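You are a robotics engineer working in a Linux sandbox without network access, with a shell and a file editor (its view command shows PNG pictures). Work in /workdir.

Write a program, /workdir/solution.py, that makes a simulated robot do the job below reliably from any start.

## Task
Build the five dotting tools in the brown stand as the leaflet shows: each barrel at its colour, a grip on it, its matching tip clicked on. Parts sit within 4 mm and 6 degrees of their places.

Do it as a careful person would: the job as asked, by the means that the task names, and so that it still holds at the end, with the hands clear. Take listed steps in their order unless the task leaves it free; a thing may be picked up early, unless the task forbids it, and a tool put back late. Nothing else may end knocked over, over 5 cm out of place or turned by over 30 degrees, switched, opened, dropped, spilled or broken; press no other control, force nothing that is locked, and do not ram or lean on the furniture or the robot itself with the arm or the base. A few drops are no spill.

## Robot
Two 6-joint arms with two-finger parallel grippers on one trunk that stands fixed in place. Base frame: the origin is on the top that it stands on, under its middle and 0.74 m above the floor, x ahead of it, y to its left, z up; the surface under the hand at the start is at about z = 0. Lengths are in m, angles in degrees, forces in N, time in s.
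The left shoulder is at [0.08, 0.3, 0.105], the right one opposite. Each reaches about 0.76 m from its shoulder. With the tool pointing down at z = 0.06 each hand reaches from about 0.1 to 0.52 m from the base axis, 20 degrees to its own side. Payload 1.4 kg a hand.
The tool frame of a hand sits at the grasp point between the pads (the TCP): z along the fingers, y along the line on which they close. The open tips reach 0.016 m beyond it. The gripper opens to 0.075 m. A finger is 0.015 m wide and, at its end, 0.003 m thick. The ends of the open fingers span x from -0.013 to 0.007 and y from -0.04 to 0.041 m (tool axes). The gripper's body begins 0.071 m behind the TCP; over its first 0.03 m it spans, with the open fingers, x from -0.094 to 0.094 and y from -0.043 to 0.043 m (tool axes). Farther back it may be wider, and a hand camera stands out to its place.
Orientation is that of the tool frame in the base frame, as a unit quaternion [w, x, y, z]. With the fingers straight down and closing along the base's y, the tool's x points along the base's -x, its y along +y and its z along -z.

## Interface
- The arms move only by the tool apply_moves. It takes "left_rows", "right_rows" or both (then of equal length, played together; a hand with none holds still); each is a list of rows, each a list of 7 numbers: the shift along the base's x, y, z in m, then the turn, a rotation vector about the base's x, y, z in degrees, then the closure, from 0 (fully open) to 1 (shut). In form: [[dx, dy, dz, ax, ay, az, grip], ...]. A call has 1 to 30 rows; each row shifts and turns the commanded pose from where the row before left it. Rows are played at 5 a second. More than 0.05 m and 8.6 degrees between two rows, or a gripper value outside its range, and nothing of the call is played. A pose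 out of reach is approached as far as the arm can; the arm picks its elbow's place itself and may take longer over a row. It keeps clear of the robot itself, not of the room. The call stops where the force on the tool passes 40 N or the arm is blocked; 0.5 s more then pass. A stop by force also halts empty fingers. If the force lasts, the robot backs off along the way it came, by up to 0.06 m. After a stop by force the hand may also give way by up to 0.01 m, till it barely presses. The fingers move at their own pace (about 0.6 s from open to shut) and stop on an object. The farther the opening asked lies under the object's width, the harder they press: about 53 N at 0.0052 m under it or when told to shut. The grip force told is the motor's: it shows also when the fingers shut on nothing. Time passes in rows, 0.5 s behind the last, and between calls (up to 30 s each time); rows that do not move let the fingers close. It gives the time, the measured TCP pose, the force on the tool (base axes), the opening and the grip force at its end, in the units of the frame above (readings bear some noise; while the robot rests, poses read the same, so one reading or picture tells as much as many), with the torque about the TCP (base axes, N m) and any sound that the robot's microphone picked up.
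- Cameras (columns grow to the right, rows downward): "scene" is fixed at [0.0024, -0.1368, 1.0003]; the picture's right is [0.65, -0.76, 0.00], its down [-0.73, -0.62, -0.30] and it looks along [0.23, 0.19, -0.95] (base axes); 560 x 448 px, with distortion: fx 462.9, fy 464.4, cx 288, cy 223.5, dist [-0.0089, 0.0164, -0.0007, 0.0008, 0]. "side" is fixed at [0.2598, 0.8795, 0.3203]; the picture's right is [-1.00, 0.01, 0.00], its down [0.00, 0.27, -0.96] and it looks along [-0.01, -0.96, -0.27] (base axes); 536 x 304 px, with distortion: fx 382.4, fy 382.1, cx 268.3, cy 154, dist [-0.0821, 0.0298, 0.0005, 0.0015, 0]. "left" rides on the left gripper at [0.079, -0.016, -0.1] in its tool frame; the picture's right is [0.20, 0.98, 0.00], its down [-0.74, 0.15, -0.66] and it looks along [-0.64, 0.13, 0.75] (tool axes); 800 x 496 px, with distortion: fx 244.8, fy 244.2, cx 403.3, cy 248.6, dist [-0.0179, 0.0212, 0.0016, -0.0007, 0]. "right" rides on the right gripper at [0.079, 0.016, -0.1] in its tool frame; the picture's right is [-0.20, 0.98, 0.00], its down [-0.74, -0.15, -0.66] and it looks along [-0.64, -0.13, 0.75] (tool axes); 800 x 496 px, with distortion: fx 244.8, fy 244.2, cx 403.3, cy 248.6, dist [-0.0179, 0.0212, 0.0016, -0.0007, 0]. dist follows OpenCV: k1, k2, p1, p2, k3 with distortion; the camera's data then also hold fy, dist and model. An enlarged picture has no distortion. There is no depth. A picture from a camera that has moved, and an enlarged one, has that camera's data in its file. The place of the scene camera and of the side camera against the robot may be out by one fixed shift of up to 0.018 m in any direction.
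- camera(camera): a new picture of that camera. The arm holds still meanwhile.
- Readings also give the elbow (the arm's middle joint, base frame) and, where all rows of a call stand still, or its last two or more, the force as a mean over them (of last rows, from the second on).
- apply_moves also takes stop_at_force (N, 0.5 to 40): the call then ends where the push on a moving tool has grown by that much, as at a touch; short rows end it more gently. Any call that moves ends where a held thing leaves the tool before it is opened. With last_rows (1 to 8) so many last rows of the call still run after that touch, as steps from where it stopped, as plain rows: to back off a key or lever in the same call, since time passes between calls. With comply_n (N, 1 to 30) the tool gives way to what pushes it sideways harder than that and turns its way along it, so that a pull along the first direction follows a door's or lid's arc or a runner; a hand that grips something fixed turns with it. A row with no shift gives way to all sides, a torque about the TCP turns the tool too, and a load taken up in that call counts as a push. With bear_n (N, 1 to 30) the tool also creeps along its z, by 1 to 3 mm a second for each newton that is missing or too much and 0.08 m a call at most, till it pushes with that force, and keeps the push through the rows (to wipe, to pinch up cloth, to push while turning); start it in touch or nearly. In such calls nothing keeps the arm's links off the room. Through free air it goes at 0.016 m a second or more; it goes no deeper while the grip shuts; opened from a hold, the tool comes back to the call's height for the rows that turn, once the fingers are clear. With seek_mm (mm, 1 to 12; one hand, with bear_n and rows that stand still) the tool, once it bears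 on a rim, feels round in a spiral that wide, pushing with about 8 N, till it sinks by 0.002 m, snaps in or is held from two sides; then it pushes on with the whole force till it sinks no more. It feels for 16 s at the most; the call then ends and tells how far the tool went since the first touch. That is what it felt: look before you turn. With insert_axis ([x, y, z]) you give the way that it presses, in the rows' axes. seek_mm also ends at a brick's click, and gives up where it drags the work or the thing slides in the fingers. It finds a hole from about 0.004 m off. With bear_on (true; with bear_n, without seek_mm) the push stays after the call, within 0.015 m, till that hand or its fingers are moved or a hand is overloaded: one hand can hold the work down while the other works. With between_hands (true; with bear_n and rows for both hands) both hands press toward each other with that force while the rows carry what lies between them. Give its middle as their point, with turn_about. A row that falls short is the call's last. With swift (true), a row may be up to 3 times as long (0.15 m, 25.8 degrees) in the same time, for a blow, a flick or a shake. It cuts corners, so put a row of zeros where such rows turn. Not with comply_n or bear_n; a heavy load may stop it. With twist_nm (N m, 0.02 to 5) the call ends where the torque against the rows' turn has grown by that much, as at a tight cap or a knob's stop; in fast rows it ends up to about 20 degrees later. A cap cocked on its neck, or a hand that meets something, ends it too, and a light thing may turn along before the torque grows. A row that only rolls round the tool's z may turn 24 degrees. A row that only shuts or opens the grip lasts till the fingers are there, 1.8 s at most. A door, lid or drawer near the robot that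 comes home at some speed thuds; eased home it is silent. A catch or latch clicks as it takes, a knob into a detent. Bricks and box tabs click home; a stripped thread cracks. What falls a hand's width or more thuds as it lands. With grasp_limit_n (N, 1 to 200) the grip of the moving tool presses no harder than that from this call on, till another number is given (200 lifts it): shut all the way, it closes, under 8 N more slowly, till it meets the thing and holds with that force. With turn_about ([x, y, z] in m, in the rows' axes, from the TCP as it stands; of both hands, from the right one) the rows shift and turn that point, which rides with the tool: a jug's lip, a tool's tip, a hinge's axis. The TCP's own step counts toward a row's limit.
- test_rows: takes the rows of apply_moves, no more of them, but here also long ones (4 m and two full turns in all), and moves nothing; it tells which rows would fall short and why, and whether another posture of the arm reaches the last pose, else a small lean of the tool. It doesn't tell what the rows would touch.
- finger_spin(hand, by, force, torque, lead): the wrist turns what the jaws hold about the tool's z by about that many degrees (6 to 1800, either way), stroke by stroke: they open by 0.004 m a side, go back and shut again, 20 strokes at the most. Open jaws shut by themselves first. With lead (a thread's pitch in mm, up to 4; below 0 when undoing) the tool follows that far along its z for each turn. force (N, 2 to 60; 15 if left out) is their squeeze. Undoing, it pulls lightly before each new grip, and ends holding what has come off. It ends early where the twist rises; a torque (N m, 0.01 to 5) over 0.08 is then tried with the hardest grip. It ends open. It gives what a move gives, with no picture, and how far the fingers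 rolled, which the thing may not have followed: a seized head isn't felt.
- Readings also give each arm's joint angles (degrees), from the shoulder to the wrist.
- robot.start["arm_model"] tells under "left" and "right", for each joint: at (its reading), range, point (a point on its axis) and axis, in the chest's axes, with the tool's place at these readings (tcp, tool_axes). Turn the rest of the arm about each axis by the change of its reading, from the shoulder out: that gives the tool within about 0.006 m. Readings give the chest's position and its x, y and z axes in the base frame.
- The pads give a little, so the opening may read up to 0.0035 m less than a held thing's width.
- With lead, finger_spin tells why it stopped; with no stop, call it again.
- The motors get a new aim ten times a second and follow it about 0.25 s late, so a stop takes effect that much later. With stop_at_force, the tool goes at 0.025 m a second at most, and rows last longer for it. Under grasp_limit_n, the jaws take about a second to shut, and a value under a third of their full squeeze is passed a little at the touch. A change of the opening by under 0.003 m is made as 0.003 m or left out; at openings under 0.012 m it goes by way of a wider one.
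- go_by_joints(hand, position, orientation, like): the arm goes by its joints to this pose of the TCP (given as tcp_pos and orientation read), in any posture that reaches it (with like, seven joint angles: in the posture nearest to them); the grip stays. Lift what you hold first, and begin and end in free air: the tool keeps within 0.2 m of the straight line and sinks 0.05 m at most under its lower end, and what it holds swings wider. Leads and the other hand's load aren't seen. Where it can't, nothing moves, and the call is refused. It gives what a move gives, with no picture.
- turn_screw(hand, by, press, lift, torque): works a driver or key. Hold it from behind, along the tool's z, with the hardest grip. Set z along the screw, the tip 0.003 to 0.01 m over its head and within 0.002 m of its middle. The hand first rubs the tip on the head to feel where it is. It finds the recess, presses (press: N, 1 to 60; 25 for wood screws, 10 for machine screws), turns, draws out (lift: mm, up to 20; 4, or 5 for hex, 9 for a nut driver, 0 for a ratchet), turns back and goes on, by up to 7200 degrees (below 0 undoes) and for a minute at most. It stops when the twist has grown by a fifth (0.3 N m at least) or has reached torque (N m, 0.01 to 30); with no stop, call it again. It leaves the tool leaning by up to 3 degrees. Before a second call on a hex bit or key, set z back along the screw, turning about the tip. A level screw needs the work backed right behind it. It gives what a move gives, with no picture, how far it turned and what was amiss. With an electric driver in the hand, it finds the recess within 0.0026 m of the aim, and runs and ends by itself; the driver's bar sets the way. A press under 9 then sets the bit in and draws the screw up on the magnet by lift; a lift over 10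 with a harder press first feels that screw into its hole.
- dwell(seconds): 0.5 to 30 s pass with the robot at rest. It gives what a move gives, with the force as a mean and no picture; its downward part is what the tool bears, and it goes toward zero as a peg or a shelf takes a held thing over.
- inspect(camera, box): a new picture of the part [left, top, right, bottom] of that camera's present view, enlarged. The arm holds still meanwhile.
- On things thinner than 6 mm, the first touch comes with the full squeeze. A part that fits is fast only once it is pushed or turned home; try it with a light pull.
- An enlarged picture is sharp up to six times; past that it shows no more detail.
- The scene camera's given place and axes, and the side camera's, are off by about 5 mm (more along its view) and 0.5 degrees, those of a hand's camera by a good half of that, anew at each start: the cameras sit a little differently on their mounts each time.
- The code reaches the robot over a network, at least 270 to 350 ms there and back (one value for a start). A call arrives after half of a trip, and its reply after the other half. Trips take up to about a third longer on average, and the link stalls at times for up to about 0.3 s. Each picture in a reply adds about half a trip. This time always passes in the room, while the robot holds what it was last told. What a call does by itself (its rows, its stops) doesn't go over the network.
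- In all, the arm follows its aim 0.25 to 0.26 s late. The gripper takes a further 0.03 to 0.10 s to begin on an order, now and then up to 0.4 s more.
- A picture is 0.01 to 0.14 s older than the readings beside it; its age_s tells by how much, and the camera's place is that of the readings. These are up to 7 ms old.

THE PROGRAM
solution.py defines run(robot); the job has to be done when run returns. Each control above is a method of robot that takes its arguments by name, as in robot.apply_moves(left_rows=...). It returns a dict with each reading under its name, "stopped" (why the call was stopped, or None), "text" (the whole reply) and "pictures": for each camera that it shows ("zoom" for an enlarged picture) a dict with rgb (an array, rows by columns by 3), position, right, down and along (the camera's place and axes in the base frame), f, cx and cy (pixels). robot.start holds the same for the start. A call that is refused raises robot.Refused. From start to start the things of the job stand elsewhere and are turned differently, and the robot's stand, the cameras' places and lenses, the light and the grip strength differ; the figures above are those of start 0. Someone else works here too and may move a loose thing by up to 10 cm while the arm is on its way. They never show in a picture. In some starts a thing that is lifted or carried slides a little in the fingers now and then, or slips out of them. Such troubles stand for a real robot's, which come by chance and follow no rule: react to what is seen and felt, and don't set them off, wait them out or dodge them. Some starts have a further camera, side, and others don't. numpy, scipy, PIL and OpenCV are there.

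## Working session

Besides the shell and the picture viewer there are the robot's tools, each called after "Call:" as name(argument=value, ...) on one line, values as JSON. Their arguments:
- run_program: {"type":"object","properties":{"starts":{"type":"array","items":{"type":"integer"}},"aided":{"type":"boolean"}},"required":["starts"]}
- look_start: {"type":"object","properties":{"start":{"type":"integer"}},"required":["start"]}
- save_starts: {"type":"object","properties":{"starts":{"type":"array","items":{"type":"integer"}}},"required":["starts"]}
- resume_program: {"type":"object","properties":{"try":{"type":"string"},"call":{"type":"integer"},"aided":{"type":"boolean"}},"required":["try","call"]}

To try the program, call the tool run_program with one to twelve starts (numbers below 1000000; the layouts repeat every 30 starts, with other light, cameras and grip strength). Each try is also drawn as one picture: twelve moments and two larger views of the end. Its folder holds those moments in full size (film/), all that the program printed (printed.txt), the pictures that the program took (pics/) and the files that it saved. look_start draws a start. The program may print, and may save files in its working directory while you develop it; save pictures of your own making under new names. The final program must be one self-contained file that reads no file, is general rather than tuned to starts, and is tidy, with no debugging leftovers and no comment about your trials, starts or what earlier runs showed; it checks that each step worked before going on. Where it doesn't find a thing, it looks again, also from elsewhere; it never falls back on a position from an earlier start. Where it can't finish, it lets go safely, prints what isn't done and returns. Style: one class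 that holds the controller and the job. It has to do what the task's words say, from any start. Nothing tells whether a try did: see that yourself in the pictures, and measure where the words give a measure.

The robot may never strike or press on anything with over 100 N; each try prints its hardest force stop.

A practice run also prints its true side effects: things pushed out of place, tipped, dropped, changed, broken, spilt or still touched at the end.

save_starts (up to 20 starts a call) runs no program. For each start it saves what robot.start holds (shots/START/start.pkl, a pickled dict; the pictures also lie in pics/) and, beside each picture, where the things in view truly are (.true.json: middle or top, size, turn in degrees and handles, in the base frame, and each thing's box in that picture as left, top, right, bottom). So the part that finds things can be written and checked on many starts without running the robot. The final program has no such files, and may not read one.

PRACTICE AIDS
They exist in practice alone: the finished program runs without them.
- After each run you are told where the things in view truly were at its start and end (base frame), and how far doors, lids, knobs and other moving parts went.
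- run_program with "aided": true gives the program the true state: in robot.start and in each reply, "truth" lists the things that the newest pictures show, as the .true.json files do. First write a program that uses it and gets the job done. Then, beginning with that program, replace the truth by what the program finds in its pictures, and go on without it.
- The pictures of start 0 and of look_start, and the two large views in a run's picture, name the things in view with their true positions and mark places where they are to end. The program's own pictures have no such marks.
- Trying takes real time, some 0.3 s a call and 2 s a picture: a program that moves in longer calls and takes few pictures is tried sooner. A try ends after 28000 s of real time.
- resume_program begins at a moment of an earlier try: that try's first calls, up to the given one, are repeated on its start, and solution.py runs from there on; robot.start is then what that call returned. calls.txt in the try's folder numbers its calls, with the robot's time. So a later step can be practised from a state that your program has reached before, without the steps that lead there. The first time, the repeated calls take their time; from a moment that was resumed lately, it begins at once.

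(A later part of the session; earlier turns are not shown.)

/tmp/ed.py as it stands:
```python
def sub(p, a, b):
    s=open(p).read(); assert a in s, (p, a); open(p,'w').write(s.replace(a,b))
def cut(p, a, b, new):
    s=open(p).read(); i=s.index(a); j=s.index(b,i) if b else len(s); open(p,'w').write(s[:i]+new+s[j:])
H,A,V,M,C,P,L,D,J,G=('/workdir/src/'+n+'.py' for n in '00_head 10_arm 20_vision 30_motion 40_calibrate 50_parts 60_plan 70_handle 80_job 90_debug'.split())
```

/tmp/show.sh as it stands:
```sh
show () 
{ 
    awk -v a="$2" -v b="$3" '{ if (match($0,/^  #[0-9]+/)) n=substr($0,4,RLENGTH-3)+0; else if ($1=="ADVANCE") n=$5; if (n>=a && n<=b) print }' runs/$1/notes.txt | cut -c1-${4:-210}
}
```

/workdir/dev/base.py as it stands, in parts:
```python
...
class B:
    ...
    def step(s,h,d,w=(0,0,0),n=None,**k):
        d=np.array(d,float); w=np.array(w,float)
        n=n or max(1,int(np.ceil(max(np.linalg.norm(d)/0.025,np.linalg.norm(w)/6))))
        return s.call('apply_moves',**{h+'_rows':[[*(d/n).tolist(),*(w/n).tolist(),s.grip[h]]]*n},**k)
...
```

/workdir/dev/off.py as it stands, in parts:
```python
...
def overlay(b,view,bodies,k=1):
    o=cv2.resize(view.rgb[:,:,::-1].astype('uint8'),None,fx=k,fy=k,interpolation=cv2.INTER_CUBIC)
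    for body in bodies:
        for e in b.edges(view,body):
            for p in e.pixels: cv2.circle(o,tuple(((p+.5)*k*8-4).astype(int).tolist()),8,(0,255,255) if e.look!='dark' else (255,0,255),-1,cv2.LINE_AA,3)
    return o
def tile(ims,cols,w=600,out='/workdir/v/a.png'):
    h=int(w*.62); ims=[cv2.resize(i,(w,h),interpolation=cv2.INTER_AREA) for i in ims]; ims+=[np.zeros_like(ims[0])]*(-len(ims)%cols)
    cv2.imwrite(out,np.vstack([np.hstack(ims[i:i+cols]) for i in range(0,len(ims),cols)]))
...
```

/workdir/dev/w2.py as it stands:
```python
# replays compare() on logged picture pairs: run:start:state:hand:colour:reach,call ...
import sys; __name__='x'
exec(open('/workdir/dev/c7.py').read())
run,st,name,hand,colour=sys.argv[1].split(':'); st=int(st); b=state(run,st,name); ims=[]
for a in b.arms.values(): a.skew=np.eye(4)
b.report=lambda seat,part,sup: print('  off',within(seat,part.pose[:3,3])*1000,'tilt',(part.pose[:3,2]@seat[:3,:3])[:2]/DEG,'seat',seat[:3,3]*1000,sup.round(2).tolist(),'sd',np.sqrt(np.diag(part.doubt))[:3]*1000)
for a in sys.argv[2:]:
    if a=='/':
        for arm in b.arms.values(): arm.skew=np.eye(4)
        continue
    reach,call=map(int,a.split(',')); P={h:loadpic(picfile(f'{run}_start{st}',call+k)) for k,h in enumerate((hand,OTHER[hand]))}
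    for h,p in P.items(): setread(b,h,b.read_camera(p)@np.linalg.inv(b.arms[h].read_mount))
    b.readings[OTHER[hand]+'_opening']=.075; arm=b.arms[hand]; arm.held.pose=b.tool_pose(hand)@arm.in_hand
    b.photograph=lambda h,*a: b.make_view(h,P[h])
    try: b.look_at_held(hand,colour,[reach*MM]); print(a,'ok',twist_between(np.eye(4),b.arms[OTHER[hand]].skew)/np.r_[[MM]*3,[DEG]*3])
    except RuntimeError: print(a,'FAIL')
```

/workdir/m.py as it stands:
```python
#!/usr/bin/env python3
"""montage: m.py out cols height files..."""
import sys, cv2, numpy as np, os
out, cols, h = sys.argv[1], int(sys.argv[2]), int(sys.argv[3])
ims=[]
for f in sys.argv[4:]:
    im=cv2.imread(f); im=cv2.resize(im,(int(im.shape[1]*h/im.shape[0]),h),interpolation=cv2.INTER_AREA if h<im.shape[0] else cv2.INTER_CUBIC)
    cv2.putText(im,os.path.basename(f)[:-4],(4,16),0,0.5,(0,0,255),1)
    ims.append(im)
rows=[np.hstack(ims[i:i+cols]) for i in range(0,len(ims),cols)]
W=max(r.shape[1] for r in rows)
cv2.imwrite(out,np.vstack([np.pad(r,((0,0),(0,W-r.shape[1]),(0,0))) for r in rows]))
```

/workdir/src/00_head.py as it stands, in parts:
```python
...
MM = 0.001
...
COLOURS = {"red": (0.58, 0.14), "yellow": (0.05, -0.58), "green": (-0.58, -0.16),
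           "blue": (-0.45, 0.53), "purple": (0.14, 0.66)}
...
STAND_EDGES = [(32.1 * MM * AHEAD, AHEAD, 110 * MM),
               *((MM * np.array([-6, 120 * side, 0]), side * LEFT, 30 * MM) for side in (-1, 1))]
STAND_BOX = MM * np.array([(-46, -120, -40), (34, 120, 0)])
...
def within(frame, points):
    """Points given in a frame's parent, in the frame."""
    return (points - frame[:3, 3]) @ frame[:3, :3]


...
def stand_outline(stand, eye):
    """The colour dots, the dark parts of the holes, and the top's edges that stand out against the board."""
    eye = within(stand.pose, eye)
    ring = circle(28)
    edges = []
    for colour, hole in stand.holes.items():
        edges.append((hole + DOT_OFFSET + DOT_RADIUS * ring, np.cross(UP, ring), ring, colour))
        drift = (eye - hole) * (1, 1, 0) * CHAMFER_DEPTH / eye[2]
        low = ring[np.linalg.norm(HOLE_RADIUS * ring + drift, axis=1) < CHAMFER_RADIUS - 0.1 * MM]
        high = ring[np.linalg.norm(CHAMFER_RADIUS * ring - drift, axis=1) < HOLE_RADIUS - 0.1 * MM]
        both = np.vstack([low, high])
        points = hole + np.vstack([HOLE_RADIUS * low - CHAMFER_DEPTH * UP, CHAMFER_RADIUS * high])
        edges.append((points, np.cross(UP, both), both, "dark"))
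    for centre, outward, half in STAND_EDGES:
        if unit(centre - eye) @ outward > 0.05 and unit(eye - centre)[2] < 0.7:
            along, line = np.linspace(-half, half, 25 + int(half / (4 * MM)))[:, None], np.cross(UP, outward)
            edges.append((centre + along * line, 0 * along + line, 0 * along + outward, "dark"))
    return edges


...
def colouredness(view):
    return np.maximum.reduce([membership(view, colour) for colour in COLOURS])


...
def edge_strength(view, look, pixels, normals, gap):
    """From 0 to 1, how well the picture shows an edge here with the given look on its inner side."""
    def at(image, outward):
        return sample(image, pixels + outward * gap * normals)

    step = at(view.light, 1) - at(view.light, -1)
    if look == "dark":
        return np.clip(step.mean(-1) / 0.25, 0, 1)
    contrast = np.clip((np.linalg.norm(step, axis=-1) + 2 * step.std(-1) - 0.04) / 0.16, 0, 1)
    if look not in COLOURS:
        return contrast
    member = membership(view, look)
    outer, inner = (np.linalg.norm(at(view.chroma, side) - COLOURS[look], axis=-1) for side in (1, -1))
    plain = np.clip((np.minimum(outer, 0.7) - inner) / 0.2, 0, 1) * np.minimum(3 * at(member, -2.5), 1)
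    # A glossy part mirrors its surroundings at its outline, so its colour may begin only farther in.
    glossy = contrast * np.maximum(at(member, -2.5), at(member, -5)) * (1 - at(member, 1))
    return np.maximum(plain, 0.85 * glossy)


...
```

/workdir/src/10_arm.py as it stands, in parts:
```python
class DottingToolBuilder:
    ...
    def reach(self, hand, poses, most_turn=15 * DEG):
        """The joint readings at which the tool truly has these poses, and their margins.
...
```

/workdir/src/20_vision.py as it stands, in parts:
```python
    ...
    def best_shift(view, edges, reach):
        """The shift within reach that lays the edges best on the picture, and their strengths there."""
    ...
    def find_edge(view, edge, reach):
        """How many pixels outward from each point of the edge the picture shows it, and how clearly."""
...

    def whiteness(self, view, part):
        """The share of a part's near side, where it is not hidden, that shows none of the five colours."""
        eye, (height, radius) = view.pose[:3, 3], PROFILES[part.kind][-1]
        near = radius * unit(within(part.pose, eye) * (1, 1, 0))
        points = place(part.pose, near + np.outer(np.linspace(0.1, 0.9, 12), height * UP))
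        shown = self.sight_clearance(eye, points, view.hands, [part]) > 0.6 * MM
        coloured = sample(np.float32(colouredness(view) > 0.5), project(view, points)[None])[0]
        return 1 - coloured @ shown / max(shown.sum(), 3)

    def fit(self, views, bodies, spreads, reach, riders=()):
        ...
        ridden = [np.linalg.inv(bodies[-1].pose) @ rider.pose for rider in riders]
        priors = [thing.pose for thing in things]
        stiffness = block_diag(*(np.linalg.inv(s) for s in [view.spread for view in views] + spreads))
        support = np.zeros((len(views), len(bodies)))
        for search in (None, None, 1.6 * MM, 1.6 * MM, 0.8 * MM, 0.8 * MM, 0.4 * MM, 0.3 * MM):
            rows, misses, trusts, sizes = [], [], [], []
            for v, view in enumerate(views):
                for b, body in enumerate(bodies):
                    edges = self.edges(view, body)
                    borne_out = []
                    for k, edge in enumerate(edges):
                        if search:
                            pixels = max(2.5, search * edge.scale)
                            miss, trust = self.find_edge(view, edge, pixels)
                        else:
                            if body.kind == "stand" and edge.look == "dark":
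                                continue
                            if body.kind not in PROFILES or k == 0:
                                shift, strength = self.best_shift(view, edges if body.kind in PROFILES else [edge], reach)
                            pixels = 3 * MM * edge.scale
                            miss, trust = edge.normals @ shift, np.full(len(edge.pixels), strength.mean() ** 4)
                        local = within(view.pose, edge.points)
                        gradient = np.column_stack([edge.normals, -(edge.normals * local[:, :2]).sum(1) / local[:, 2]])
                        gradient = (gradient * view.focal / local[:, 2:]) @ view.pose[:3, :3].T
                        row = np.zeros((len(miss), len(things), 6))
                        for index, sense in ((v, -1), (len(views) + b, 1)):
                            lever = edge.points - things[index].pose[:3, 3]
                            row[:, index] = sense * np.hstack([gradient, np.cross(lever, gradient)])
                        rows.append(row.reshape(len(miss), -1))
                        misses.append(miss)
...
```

View /workdir/v/a.png

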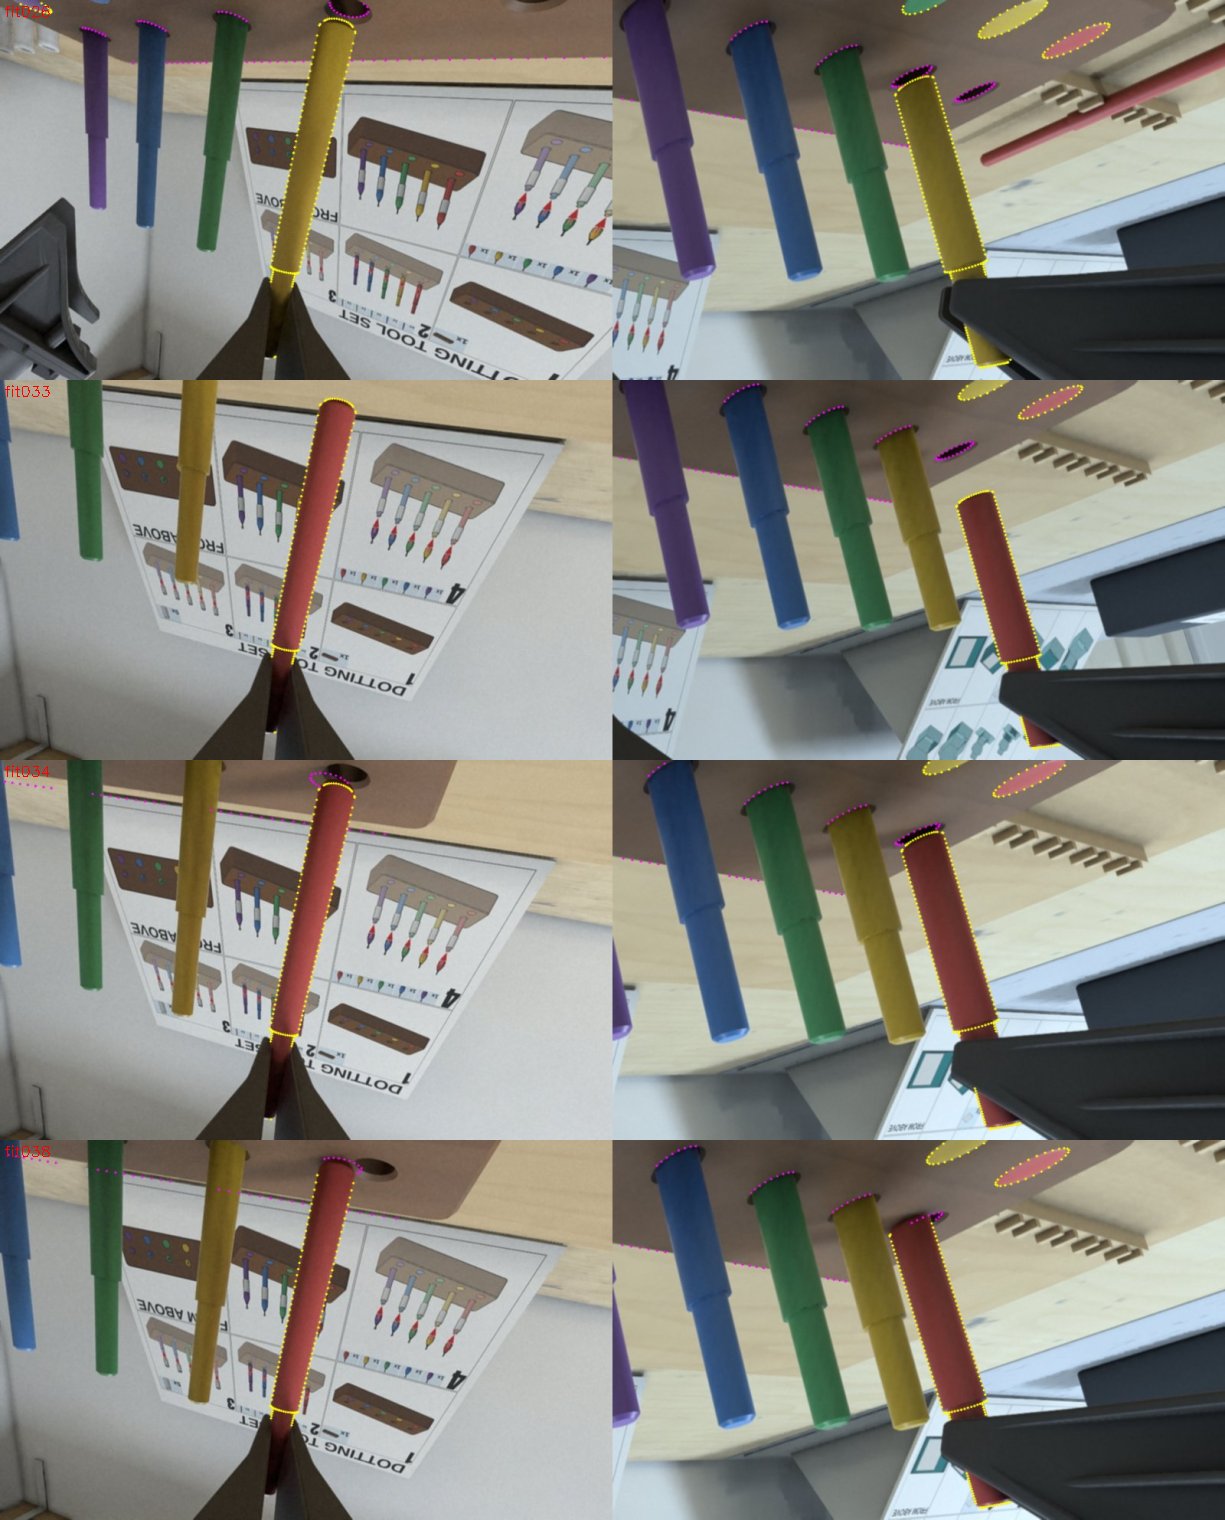

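```bash
cd /workdir && cp -r src /tmp/src_bak9 && cat > /tmp/e1.py <<'E'
exec(open('/tmp/ed.py').read())
sub(H,"np.array([-6, 120 * side, 0])","np.array([-6, 118.5 * side, 0])")
sub(H,"""            edges.append((centre + along * line, 0 * along + line, 0 * along + outward, "dark"))""",
"""            edges.append((centre + along * line, 0 * along + line, 0 * along + outward, "brown"))""")
sub(H,"""        return np.clip(step.mean(-1) / 0.25, 0, 1)
""","""        return np.clip(step.mean(-1) / 0.25, 0, 1)
    if look == "brown":
        lasting = np.minimum(step, at(view.light, 1) - at(view.light, -6))
        return np.clip(lasting.mean(-1) / 0.25, 0, 1) * (1 - at(colouredness(view), -2))
""")
cut(V,"""                    borne_out = []
""","""                        local = within(view.pose, edge.points)""","""                    borne_out = []
                    for edge, miss, trust, pixels in self.matches(view, body, edges, search, reach):
""")
sub(V,"""                    edges = self.edges(view, body)
                    borne_out = []
                    for edge, miss, trust, pixels in self.matches(view, body, edges, search, reach):
""","""                    borne_out = []
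                    for edge, miss, trust, pixels in self.matches(view, body, search, reach):
""")
sub(V,"""    def whiteness(self""","""    def matches(self, view, body, search, reach):
        \"\"\"For each edge of a body: how many pixels farther out the picture shows it, how clearly, and give or take what.

        Each point is sought so far across its edge; with no search, whole shapes are shifted within reach.
        \"\"\"
        edges = self.edges(view, body)
        if search:
            windows = [max(2.5, search * edge.scale) for edge in edges]
            return [(edge, *self.find_edge(view, edge, window), window) for edge, window in zip(edges, windows)]
        apart = [edge for edge in edges if body.kind == "fingers" or body.kind == "stand" and edge.look in COLOURS]
        found = []
        for shape in [[edge] for edge in apart] if len(apart) > 1 else filter(None, [edges]):
            shift, strength = self.best_shift(view, shape, reach)
            found += [(edge, edge.normals @ shift, np.full(len(edge.pixels), strength.mean() ** 4), 3 * MM * edge.scale)
                      for edge in shape]
        return found

    def whiteness(self""")
E
python3 /tmp/e1.py && sed -n '/def fit/,/if not rows/p' src/20_vision.py && ls runs/027_start53/*.pkl runs/027_start59/*.pkl | head -40; . /tmp/show.sh; show 027_start59 160 215 200 | grep -v '^  #'
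```

```text
    def fit(self, views, bodies, spreads, reach, riders=()):
        """Moves the views and the bodies, within their spreads, till the outlines lie on the pictures.

        The riders move with the last body. Returns the share of each body's outline (columns) that each picture
        (rows) bears out.
        """
        things = [*views, *bodies]
        ridden = [np.linalg.inv(bodies[-1].pose) @ rider.pose for rider in riders]
        priors = [thing.pose for thing in things]
        stiffness = block_diag(*(np.linalg.inv(s) for s in [view.spread for view in views] + spreads))
        support = np.zeros((len(views), len(bodies)))
        for search in (None, None, 1.6 * MM, 1.6 * MM, 0.8 * MM, 0.8 * MM, 0.4 * MM, 0.3 * MM):
            rows, misses, trusts, sizes = [], [], [], []
            for v, view in enumerate(views):
                for b, body in enumerate(bodies):
                    borne_out = []
                    for edge, miss, trust, pixels in self.matches(view, body, search, reach):
                        local = within(view.pose, edge.points)
                        gradient = np.column_stack([edge.normals, -(edge.normals * local[:, :2]).sum(1) / local[:, 2]])
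                        gradient = (gradient * view.focal / local[:, 2:]) @ view.pose[:3, :3].T
                        row = np.zeros((len(miss), len(things), 6))
                        for index, sense in ((v, -1), (len(views) + b, 1)):
                            lever = edge.points - things[index].pose[:3, 3]
                            row[:, index] = sense * np.hstack([gradient, np.cross(lever, gradient)])
                        rows.append(row.reshape(len(miss), -1))
                        misses.append(miss)
                        trusts.append(trust)
                        sizes.append(np.full(len(miss), pixels / 3))
                        borne_out.append(trust * (np.abs(miss) < max(1.2, 0.22 * MM * edge.scale)))
                    support[v, b] = np.concatenate(borne_out).mean() if borne_out else 0
            if not rows:
runs/027_start53/st113.pkl
runs/027_start53/st122.pkl
runs/027_start53/st140.pkl
runs/027_start53/st150.pkl
runs/027_start53/st172.pkl
runs/027_start53/st181.pkl
runs/027_start53/st251.pkl
runs/027_start53/st321.pkl
runs/027_start53/st45.pkl
runs/027_start53/st54.pkl
runs/027_start53/st70.pkl
runs/027_start53/st84.pkl
runs/027_start53/st94.pkl
runs/027_start59/st108.pkl
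runs/027_start59/st117.pkl
runs/027_start59/st137.pkl
runs/027_start59/st146.pkl
runs/027_start59/st162.pkl
runs/027_start59/st171.pkl
runs/027_start59/st232.pkl
runs/027_start59/st283.pkl
runs/027_start59/st293.pkl
runs/027_start59/st315.pkl
runs/027_start59/st325.pkl
runs/027_start59/st352.pkl
runs/027_start59/st362.pkl
runs/027_start59/st381.pkl
runs/027_start59/st391.pkl
runs/027_start59/st411.pkl
runs/027_start59/st420.pkl
runs/027_start59/st445.pkl
runs/027_start59/st45.pkl
runs/027_start59/st458.pkl
runs/027_start59/st476.pkl
runs/027_start59/st485.pkl
runs/027_start59/st505.pkl
runs/027_start59/st526.pkl
runs/027_start59/st536.pkl
runs/027_start59/st54.pkl
runs/027_start59/st562.pkl
    fit29 pics [161, 162] ['barrel', 'stand'] support [[0.82, 1.0], [0.88, 1.0]] [-0.33  0.63 -0.21] [ 0.06 -0.12 -0.04] | [-0.38  0.52 -0.71] [ 0.01  0.49 -0.11] | [-0.34  0.31 -0.59] [ 0.    0.13 -0
  >> off [-0.07  0.21 -0.12] tilt [ 0.37 -0.01] seat [264.22 106.29  18.1 ] [0.18 0.02] sup [[0.82, 1.0], [0.88, 1.0]] sd [0.38 0.27 0.06]
ADVANCE barrel red call 162
TAKE left red barrel [264.72 323.95  23.18] [ 1.   -0.01 -0.01] cost 1.24 grasp pitch 73 direct
  detect pic 165 whg:0.90 grt:1.00 whg:0.75 yet:1.00 put:0.97 blt:0.85 ret:0.91 whg:0.89 whg:0.97 reb:0.94
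    fit30 pics [167] ['barrel'] support [[0.95]] [ 0.45 -0.47  0.23] [ 0.    0.39 -0.08] 0.2s
    fit31 pics [171] ['barrel'] support [[0.92]] [ 0.15 -0.37  0.11] [0.01 0.35 0.11] 0.2s
  in hand: pitch 73.3 depth 6.8 (7.0) height 87.3 (87.0)
ADVANCE barrel red call 171
    fit32 pics [173, 174] ['barrel', 'stand'] support [[0.84, 0.0], [0.88, 1.0]] [-0.02 -0.86 -1.57] [-0.12 -0.03  0.01] | [ 1.34 -0.41  0.31] [-0.29 -0.65 -0.02] | [-0.48 -1.95 -1.69] [-0.25  0.14 -0
  >> off [ 1.22  0.44 49.5 ] tilt [-0.36 -0.19] seat [264.08 150.21  16.57] [0.2  0.27] sup [[0.84, 0.0], [0.88, 1.0]] sd [0.32 0.16 0.13]
    fit33 pics [176, 177] ['barrel', 'stand'] support [[0.84, 0.07], [0.9, 1.0]] [-0.33  0.01 -0.12] [0.   0.07 0.04] | [-0.18  0.28 -0.79] [-0.07  0.01 -0.01] | [-0.18  0.65 -2.26] [-0.3   0.28  0.09
  >> off [ 0.95  0.38 33.4 ] tilt [-0.55 -0.09] seat [263.68 150.83  15.92] [0.34 0.32] sup [[0.84, 0.07], [0.9, 1.0]] sd [0.32 0.16 0.13]
    fit34 pics [179, 180] ['barrel', 'stand'] support [[0.91, 0.31], [0.83, 1.0]] [ 0.65 -0.9  -0.79] [ 0.29 -0.21 -0.33] | [ 1.9  -0.9   1.22] [ 0.1   0.08 -0.  ] | [ 1.22 -1.71 -1.58] [-0.01  0.01 -
  >> off [ 1.89  1.58 27.1 ] tilt [-0.61  0.18] seat [265.88 149.26  17.08] [0.07 0.03] sup [[0.91, 0.31], [0.83, 1.0]] sd [0.49 0.23 0.21]
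    fit35 pics [182, 183] ['barrel', 'stand'] support [[0.83, 0.15], [0.75, 0.97]] [ 0.7  -1.2   0.24] [ 0.17 -0.3  -0.12] | [ 2.36 -1.03  1.6 ] [ 0.11 -0.35  0.  ] | [ 1.8  -2.42  0.22] [-0.05 -0.08 
  >> off [ 1.67  2.68 25.9 ] tilt [-0.96  0.31] seat [268.79 146.8   18.82] [-0.03  0.06] sup [[0.83, 0.15], [0.75, 0.97]] sd [0.54 0.25 0.24]
    fit36 pics [185, 186] ['barrel', 'stand'] support [[0.77, 0.15], [0.77, 0.95]] [-0.05 -0.87  0.1 ] [ 0.04 -0.04  0.01] | [-0.01  0.07  0.55] [-0.06  0.04  0.02] | [ 1.58 -1.14  0.33] [-0.08 -0.05 
  >> off [ 0.01  3.38 27.25] tilt [-1.09  0.46] seat [271.17 145.62  18.87] [0.01 0.1 ] sup [[0.77, 0.15], [0.77, 0.95]] sd [0.53 0.24 0.23]
    fit37 pics [188, 189] ['barrel', 'stand'] support [[0.72, 0.02], [0.79, 0.99]] [-0.2   1.31 -0.36] [-0.08  0.08  0.06] | [-1.03  0.39 -1.09] [ 0.02  0.22 -0.01] | [-0.2   1.51 -0.63] [-0.04 -0.02 
  >> off [-3.13  1.66 38.6 ] tilt [-0.54  0.28] seat [270.63 147.16  17.97] [0.04 0.06] sup [[0.72, 0.02], [0.79, 0.99]] sd [0.47 0.22 0.21]
    fit38 pics [191, 192] ['barrel', 'stand'] support [[0.66, 0.35], [0.8, 1.0]] [1.01 0.39 0.51] [ 0.04 -0.2   0.06] | [ 0.72 -0.18  0.99] [-0.03 -0.29  0.  ] | [0.92 0.18 0.73] [-0.16 -0.18 -0.1 ] 0
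  >> off [-1.19  0.74 31.24] tilt [ 0.19 -0.13] seat [271.81 147.26  19.16] [-0.13  0.17] sup [[0.66, 0.35], [0.8, 1.0]] sd [0.43 0.2  0.18]
    fit39 pics [194, 195] ['barrel', 'stand'] support [[0.66, 0.33], [0.78, 1.0]] [ 0.41 -0.12  0.12] [ 0.   -0.02  0.07] | [-0.05 -0.24  0.06] [-0.03  0.03 -0.02] | [0.42 0.02 0.85] [-0.13 -0.12  0.1
  >> off [-0.56  0.53 31.34] tilt [ 0.17 -0.01] seat [271.98 147.31  19.31] [-0.07  0.15] sup [[0.66, 0.33], [0.78, 1.0]] sd [0.44 0.21 0.19]
    fit40 pics [197, 198] ['barrel', 'stand'] support [[0.86, 0.32], [0.8, 0.91]] [-1.06 -0.49 -1.71] [-0.04  0.06  0.07] | [-0.43  0.1  -2.05] [-0.12  0.05  0.01] | [-1.3  -0.65 -1.03] [-0.1  -0.03  
  >> off [ 2.31 -0.62 28.46] tilt [-0.33  0.66] seat [270.48 146.68  17.47] [0.03 0.12] sup [[0.86, 0.32], [0.8, 0.91]] sd [0.42 0.21 0.18]
    fit41 pics [200, 201] ['barrel', 'stand'] support [[0.89, 0.32], [0.81, 0.93]] [-0.13  0.08 -0.24] [ 0.08 -0.07  0.02] | [-0.16  0.22  0.45] [0.01 0.01 0.01] | [-0.22  0.08 -0.77] [-0.14 -0.05 -0.
  >> off [ 2.1  -0.29 28.44] tilt [-0.34  0.8 ] seat [270.45 146.73  17.67] [0.01 0.16] sup [[0.89, 0.32], [0.81, 0.93]] sd [0.43 0.21 0.18]
    fit42 pics [203, 204] ['barrel', 'stand'] support [[0.92, 0.34], [0.83, 0.97]] [-0.51 -0.42  0.4 ] [-0.06  0.16  0.11] | [-1.01  0.19 -0.27] [ 0.09  0.07 -0.03] | [ 1.15 -0.54 -1.47] [-0.15  0.01 
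  >> off [-0.12  0.83 28.01] tilt [-0.18  0.31] seat [272.19 146.16  16.95] [0.06 0.17] sup [[0.92, 0.34], [0.83, 0.97]] sd [0.47 0.22 0.19]
    fit43 pics [206, 207] ['barrel', 'stand'] support [[0.85, 0.03], [0.89, 0.97]] [-0.52  1.88 -0.41] [-0.1   0.09  0.21] | [-2.05  1.32 -0.68] [-0.07  0.07  0.01] | [-1.62  1.28 -1.79] [-0.2   0.03 
  >> off [-0.84  0.67 37.85] tilt [-0.06  0.25] seat [270.29 147.42  16.55] [0.09 0.22] sup [[0.85, 0.03], [0.89, 0.97]] sd [0.32 0.16 0.13]
    fit44 pics [209, 210] ['barrel', 'stand'] support [[0.83, 0.05], [0.88, 0.95]] [ 0.28 -1.25  0.1 ] [ 0.07 -0.09 -0.02] | [ 0.81 -0.47  0.01] [-0.02  0.09 -0.  ] | [ 0.03 -1.8  -0.85] [-0.26  0.1  
  >> off [-0.32  1.38 30.65] tilt [0.09 0.03] seat [270.52 145.59  17.39] [0.15 0.28] sup [[0.83, 0.05], [0.88, 0.95]] sd [0.3  0.15 0.12]
    fit45 pics [212, 213] ['barrel', 'stand'] support [[0.87, 0.08], [0.86, 0.8]] [ 0.17 -0.41 -0.29] [ 0.04 -0.06  0.06] | [ 0.2  -0.17 -0.02] [ 0.06 -0.15  0.  ] | [-0.44 -1.61 -0.34] [-0.1   0.14  
  >> off [ 0.06  1.81 30.65] tilt [0.   0.18] seat [270.01 144.06  18.16] [0.2  0.12] sup [[0.87, 0.08], [0.86, 0.8]] sd [0.3  0.15 0.12]
    fit46 pics [215, 216] ['barrel', 'stand'] support [[0.82, 0.03], [0.89, 0.68]] [-0.3  -0.07 -0.64] [-0.02 -0.18  0.22] | [-0.58  0.34 -0.22] [-0.01 -0.09  0.  ] | [-0.85 -1.05 -0.12] [-0.07  0.16 
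  >> off [ 0.11  1.82 30.36] tilt [-0.36 -0.19] seat [268.87 143.04  18.43] [0.21 0.08] sup [[0.82, 0.03], [0.89, 0.68]] sd [0.32 0.16 0.13]
```

```bash
cd /workdir && python3 dev/w2.py 027:53:st181:left:red 6,183 3,186 3,189 3,192 3,195 4,198 4,201 4,204 6,207 3,210 3,213 3,216 4,219 4,222 4,225 6,228 3,231 3,234 3,237 3,240 4,243 4,246 4,249 2>&1 | grep off
```

```text
  off [-0.63  3.35 51.8 ] tilt [-0.15 -0.84] seat [264.76 199.22  16.76] [[0.86, 0.0], [0.89, 0.96]] sd [0.33 0.11 0.12]
  off [-0.83 -1.47 32.91] tilt [0.02 0.04] seat [264.62 202.15  15.86] [[0.85, 0.98], [0.89, 0.97]] sd [0.31 0.11 0.12]
  off [-1.05 -5.83 33.17] tilt [0.42 0.34] seat [264.66 202.51  16.  ] [[0.85, 0.76], [0.89, 0.95]] sd [0.32 0.11 0.12]
  off [-1.99 -8.11 36.58] tilt [0.14 0.5 ] seat [264.76 202.69  16.  ] [[0.85, 0.86], [0.88, 0.96]] sd [0.32 0.11 0.12]
  off [-2.43 -9.85 35.1 ] tilt [0.18 0.33] seat [264.36 202.81  15.76] [[0.84, 0.8], [0.88, 0.96]] sd [0.33 0.11 0.12]
  off [ -0.26 -11.42  30.13] tilt [-0.18  0.44] seat [265.03 203.2   16.14] [[0.79, 0.52], [0.89, 0.95]] sd [0.37 0.11 0.13]
  off [ -0.98 -11.51  30.18] tilt [-0.24  0.71] seat [265.04 202.66  16.04] [[0.86, 0.53], [0.89, 0.95]] sd [0.36 0.11 0.13]
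  off [ -1.2  -10.98  30.18] tilt [-0.19  0.57] seat [265.02 202.4   16.11] [[0.83, 0.52], [0.88, 0.95]] sd [0.34 0.11 0.12]
  off [ -1.96 -11.12  40.34] tilt [-0.01  0.61] seat [265.46 202.93  15.51] [[0.9, 1.0], [0.88, 0.96]] sd [0.33 0.11 0.12]
  off [-1.87 -6.07 34.43] tilt [0.09 0.1 ] seat [265.15 203.59  16.  ] [[0.88, 0.79], [0.86, 0.93]] sd [0.31 0.11 0.12]
  off [-2.96 -7.21 33.31] tilt [ 0.3  -0.28] seat [264.95 202.65  15.92] [[0.89, 0.8], [0.88, 0.95]] sd [0.31 0.11 0.12]
  off [-1.6  -6.97 35.43] tilt [ 0.73 -0.17] seat [264.75 203.24  15.67] [[0.84, 0.84], [0.86, 0.94]] sd [0.32 0.11 0.12]
  off [ 0.2 -8.6 30.4] tilt [0.16 0.42] seat [264.54 203.14  15.61] [[0.8, 0.85], [0.9, 0.95]] sd [0.33 0.11 0.12]
  off [ 0.51 -8.24 30.41] tilt [0.22 0.42] seat [264.39 202.63  15.74] [[0.84, 0.82], [0.91, 0.95]] sd [0.32 0.11 0.12]
  off [ 0.77 -8.82 30.41] tilt [0.26 0.58] seat [264.72 202.72  15.91] [[0.83, 0.81], [0.88, 0.96]] sd [0.33 0.11 0.12]
  off [-1.29 -8.08 40.76] tilt [0.57 0.08] seat [264.83 202.73  15.45] [[0.86, 1.0], [0.89, 0.96]] sd [0.33 0.11 0.13]
  off [-2.79 -6.96 35.3 ] tilt [0.5  0.22] seat [265.18 203.5   15.76] [[0.85, 0.79], [0.86, 0.95]] sd [0.32 0.11 0.12]
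  off [-1.13 -3.61 32.27] tilt [ 0.57 -0.16] seat [265.02 203.56  15.59] [[0.85, 0.77], [0.9, 0.94]] sd [0.33 0.11 0.12]
  off [-0.83 -5.69 34.39] tilt [0.21 0.01] seat [264.96 203.29  15.87] [[0.86, 0.8], [0.88, 0.95]] sd [0.32 0.11 0.12]
  off [-2.   -8.51 35.23] tilt [0.08 0.49] seat [264.63 202.57  15.9 ] [[0.85, 0.81], [0.87, 0.95]] sd [0.31 0.11 0.11]
  off [-0.71 -9.52 30.17] tilt [-0.15  0.5 ] seat [264.59 202.38  16.06] [[0.74, 0.55], [0.89, 0.94]] sd [0.39 0.12 0.14]
  off [ -0.03 -10.87  30.14] tilt [-0.27  0.72] seat [265.2  202.63  15.93] [[0.83, 0.52], [0.89, 0.95]] sd [0.36 0.11 0.13]
  off [ -0.34 -10.51  30.18] tilt [-0.3   0.94] seat [265.01 202.38  16.01] [[0.87, 0.57], [0.87, 0.95]] sd [0.33 0.11 0.11]
```

```bash
cd /workdir && python3 dev/w2.py 027:59:st171:left:red 6,173 3,176 4,179 4,182 4,185 6,188 3,191 3,194 4,197 4,200 4,203 6,206 3,209 3,212 3,215 2>&1 | grep off; python3 m.py v/a.png 1 380 runs/027_start59/fit033.jpg runs/027_start59/fit034.jpg runs/027_start59/fit036.jpg
```

```text
  off [ 1.23  0.71 49.37] tilt [-0.49 -0.14] seat [264.16 149.9   16.67] [[0.86, 0.0], [0.89, 0.92]] sd [0.31 0.16 0.12]
  off [ 1.13  0.85 33.03] tilt [-0.68 -0.03] seat [263.74 150.3   16.28] [[0.85, 0.03], [0.91, 0.91]] sd [0.32 0.16 0.13]
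  off [ 1.91  1.6  27.13] tilt [-0.82  0.2 ] seat [265.67 149.38  17.14] [[0.9, 0.3], [0.86, 0.9]] sd [0.52 0.24 0.21]
  off [ 0.94  0.74 26.87] tilt [-0.98  0.47] seat [266.45 149.94  16.14] [[0.92, 0.32], [0.89, 0.89]] sd [0.5  0.23 0.2 ]
  off [-0.84  1.16 28.  ] tilt [-1.05  0.55] seat [268.78 149.08  16.05] [[0.87, 0.35], [0.9, 0.88]] sd [0.49 0.23 0.2 ]
  off [-3.81 -0.13 39.74] tilt [-0.49  0.3 ] seat [267.68 150.42  15.43] [[0.85, 0.97], [0.9, 0.92]] sd [0.3  0.16 0.12]
  off [-2.32 -2.18 32.86] tilt [ 0.37 -0.05] seat [268.55 151.99  15.12] [[0.86, 0.96], [0.92, 0.89]] sd [0.28 0.15 0.12]
  off [-1.64 -2.26 32.84] tilt [ 0.41 -0.06] seat [268.51 151.88  15.15] [[0.82, 0.98], [0.91, 0.86]] sd [0.29 0.15 0.12]
  off [ 1.09 -3.78 29.92] tilt [-0.23  0.42] seat [268.   151.35  15.01] [[0.82, 0.08], [0.9, 0.89]] sd [0.29 0.15 0.11]
  off [ 0.67 -4.08 30.13] tilt [-0.12  0.7 ] seat [268.49 152.    15.06] [[0.82, 0.95], [0.9, 0.89]] sd [0.29 0.15 0.12]
  off [-0.89 -1.58 29.43] tilt [-0.05  0.31] seat [270.5  149.69  14.98] [[0.87, 0.99], [0.88, 0.8]] sd [0.29 0.15 0.12]
  off [-1.64 -1.45 39.17] tilt [0.03 0.05] seat [270.34 149.78  15.33] [[0.87, 0.85], [0.9, 0.91]] sd [0.3  0.15 0.12]
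  off [-1.83 -2.41 32.66] tilt [ 0.38 -0.1 ] seat [270.54 150.04  15.11] [[0.84, 0.94], [0.91, 0.87]] sd [0.29 0.15 0.12]
  off [-1.91 -3.3  33.46] tilt [ 0.35 -0.11] seat [270.47 149.76  15.1 ] [[0.88, 0.94], [0.9, 0.87]] sd [0.28 0.15 0.12]
  off [-2.38 -4.7  33.85] tilt [ 0.11 -0.57] seat [270.77 149.71  15.11] [[0.84, 0.92], [0.91, 0.88]] sd [0.28 0.15 0.12]
```

View /workdir/v/a.png

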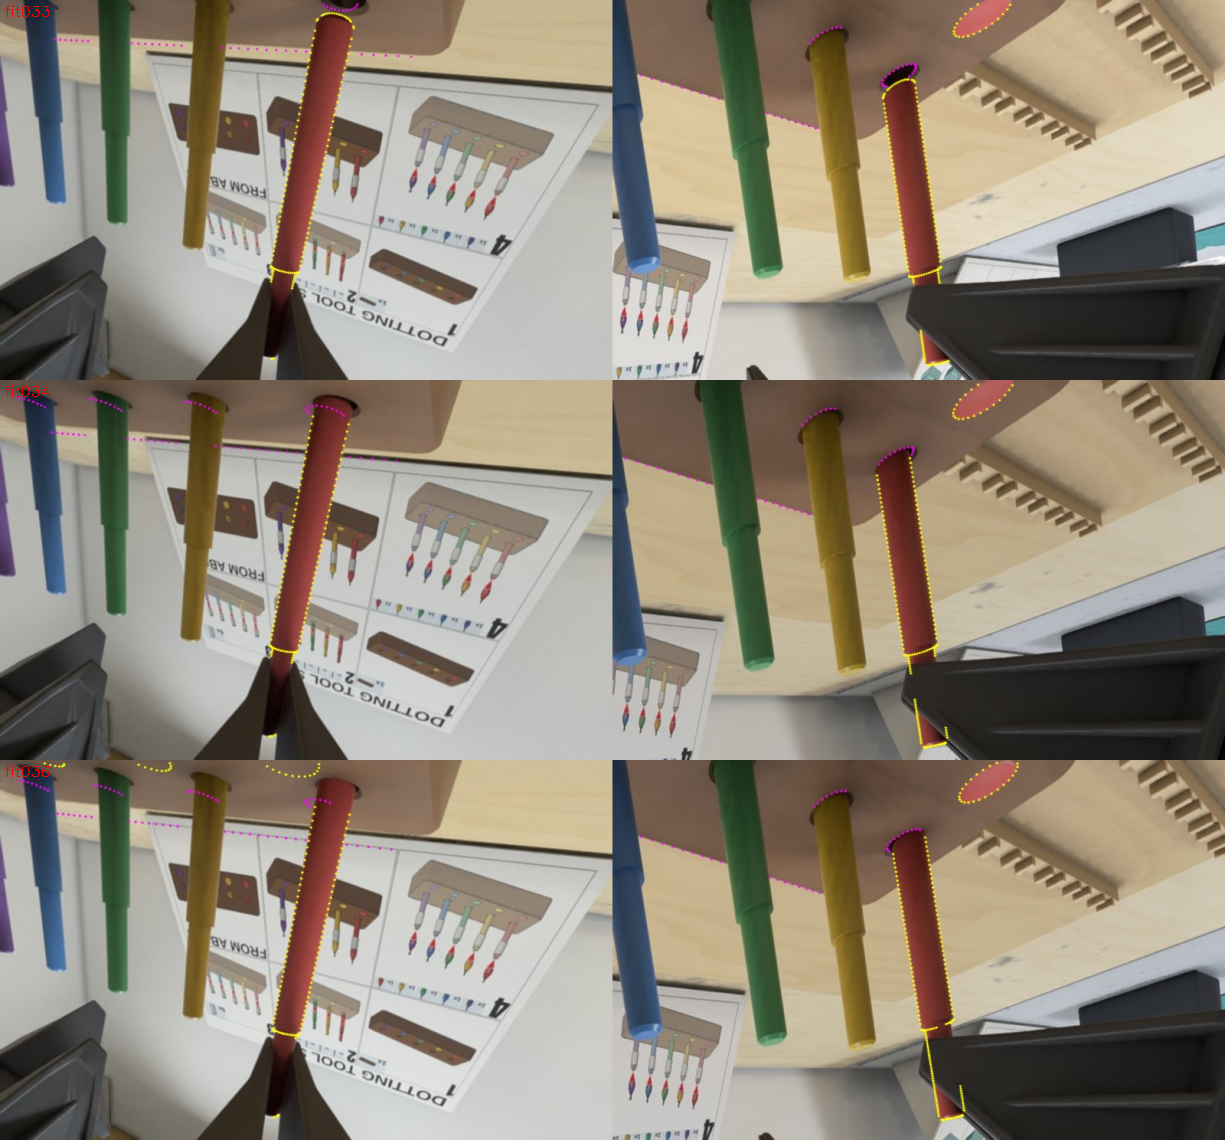

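```bash
cd /workdir && cat > dev/w7.py <<'E'
# as w2, with overlays of the fitted stand in v/a.png
import sys
src=open('/workdir/dev/w2.py').read().replace("for a in sys.argv[2:]:","""fit0=b.fit
def fit(views,bodies,*r):
    pre=[overlay(b,views[0],bodies)]; s=fit0(views,bodies,*r); ims.extend(pre+[overlay(b,v,bodies) for v in views]); return s
b.fit=fit
for a in sys.argv[2:]:""")
exec(src); tile(ims[-12:],3,w=640)
E
python3 dev/w7.py 027:59:st171:left:red 6,173 3,176 4,179 4,182 4,185 | grep off
```

```text
  off [ 1.23  0.71 49.37] tilt [-0.49 -0.14] seat [264.16 149.9   16.67] [[0.86, 0.0], [0.89, 0.92]] sd [0.31 0.16 0.12]
  off [ 1.13  0.85 33.03] tilt [-0.68 -0.03] seat [263.74 150.3   16.28] [[0.85, 0.03], [0.91, 0.91]] sd [0.32 0.16 0.13]
  off [ 1.91  1.6  27.13] tilt [-0.82  0.2 ] seat [265.67 149.38  17.14] [[0.9, 0.3], [0.86, 0.9]] sd [0.52 0.24 0.21]
  off [ 0.94  0.74 26.87] tilt [-0.98  0.47] seat [266.45 149.94  16.14] [[0.92, 0.32], [0.89, 0.89]] sd [0.5  0.23 0.2 ]
  off [-0.84  1.16 28.  ] tilt [-1.05  0.55] seat [268.78 149.08  16.05] [[0.87, 0.35], [0.9, 0.88]] sd [0.49 0.23 0.2 ]
```

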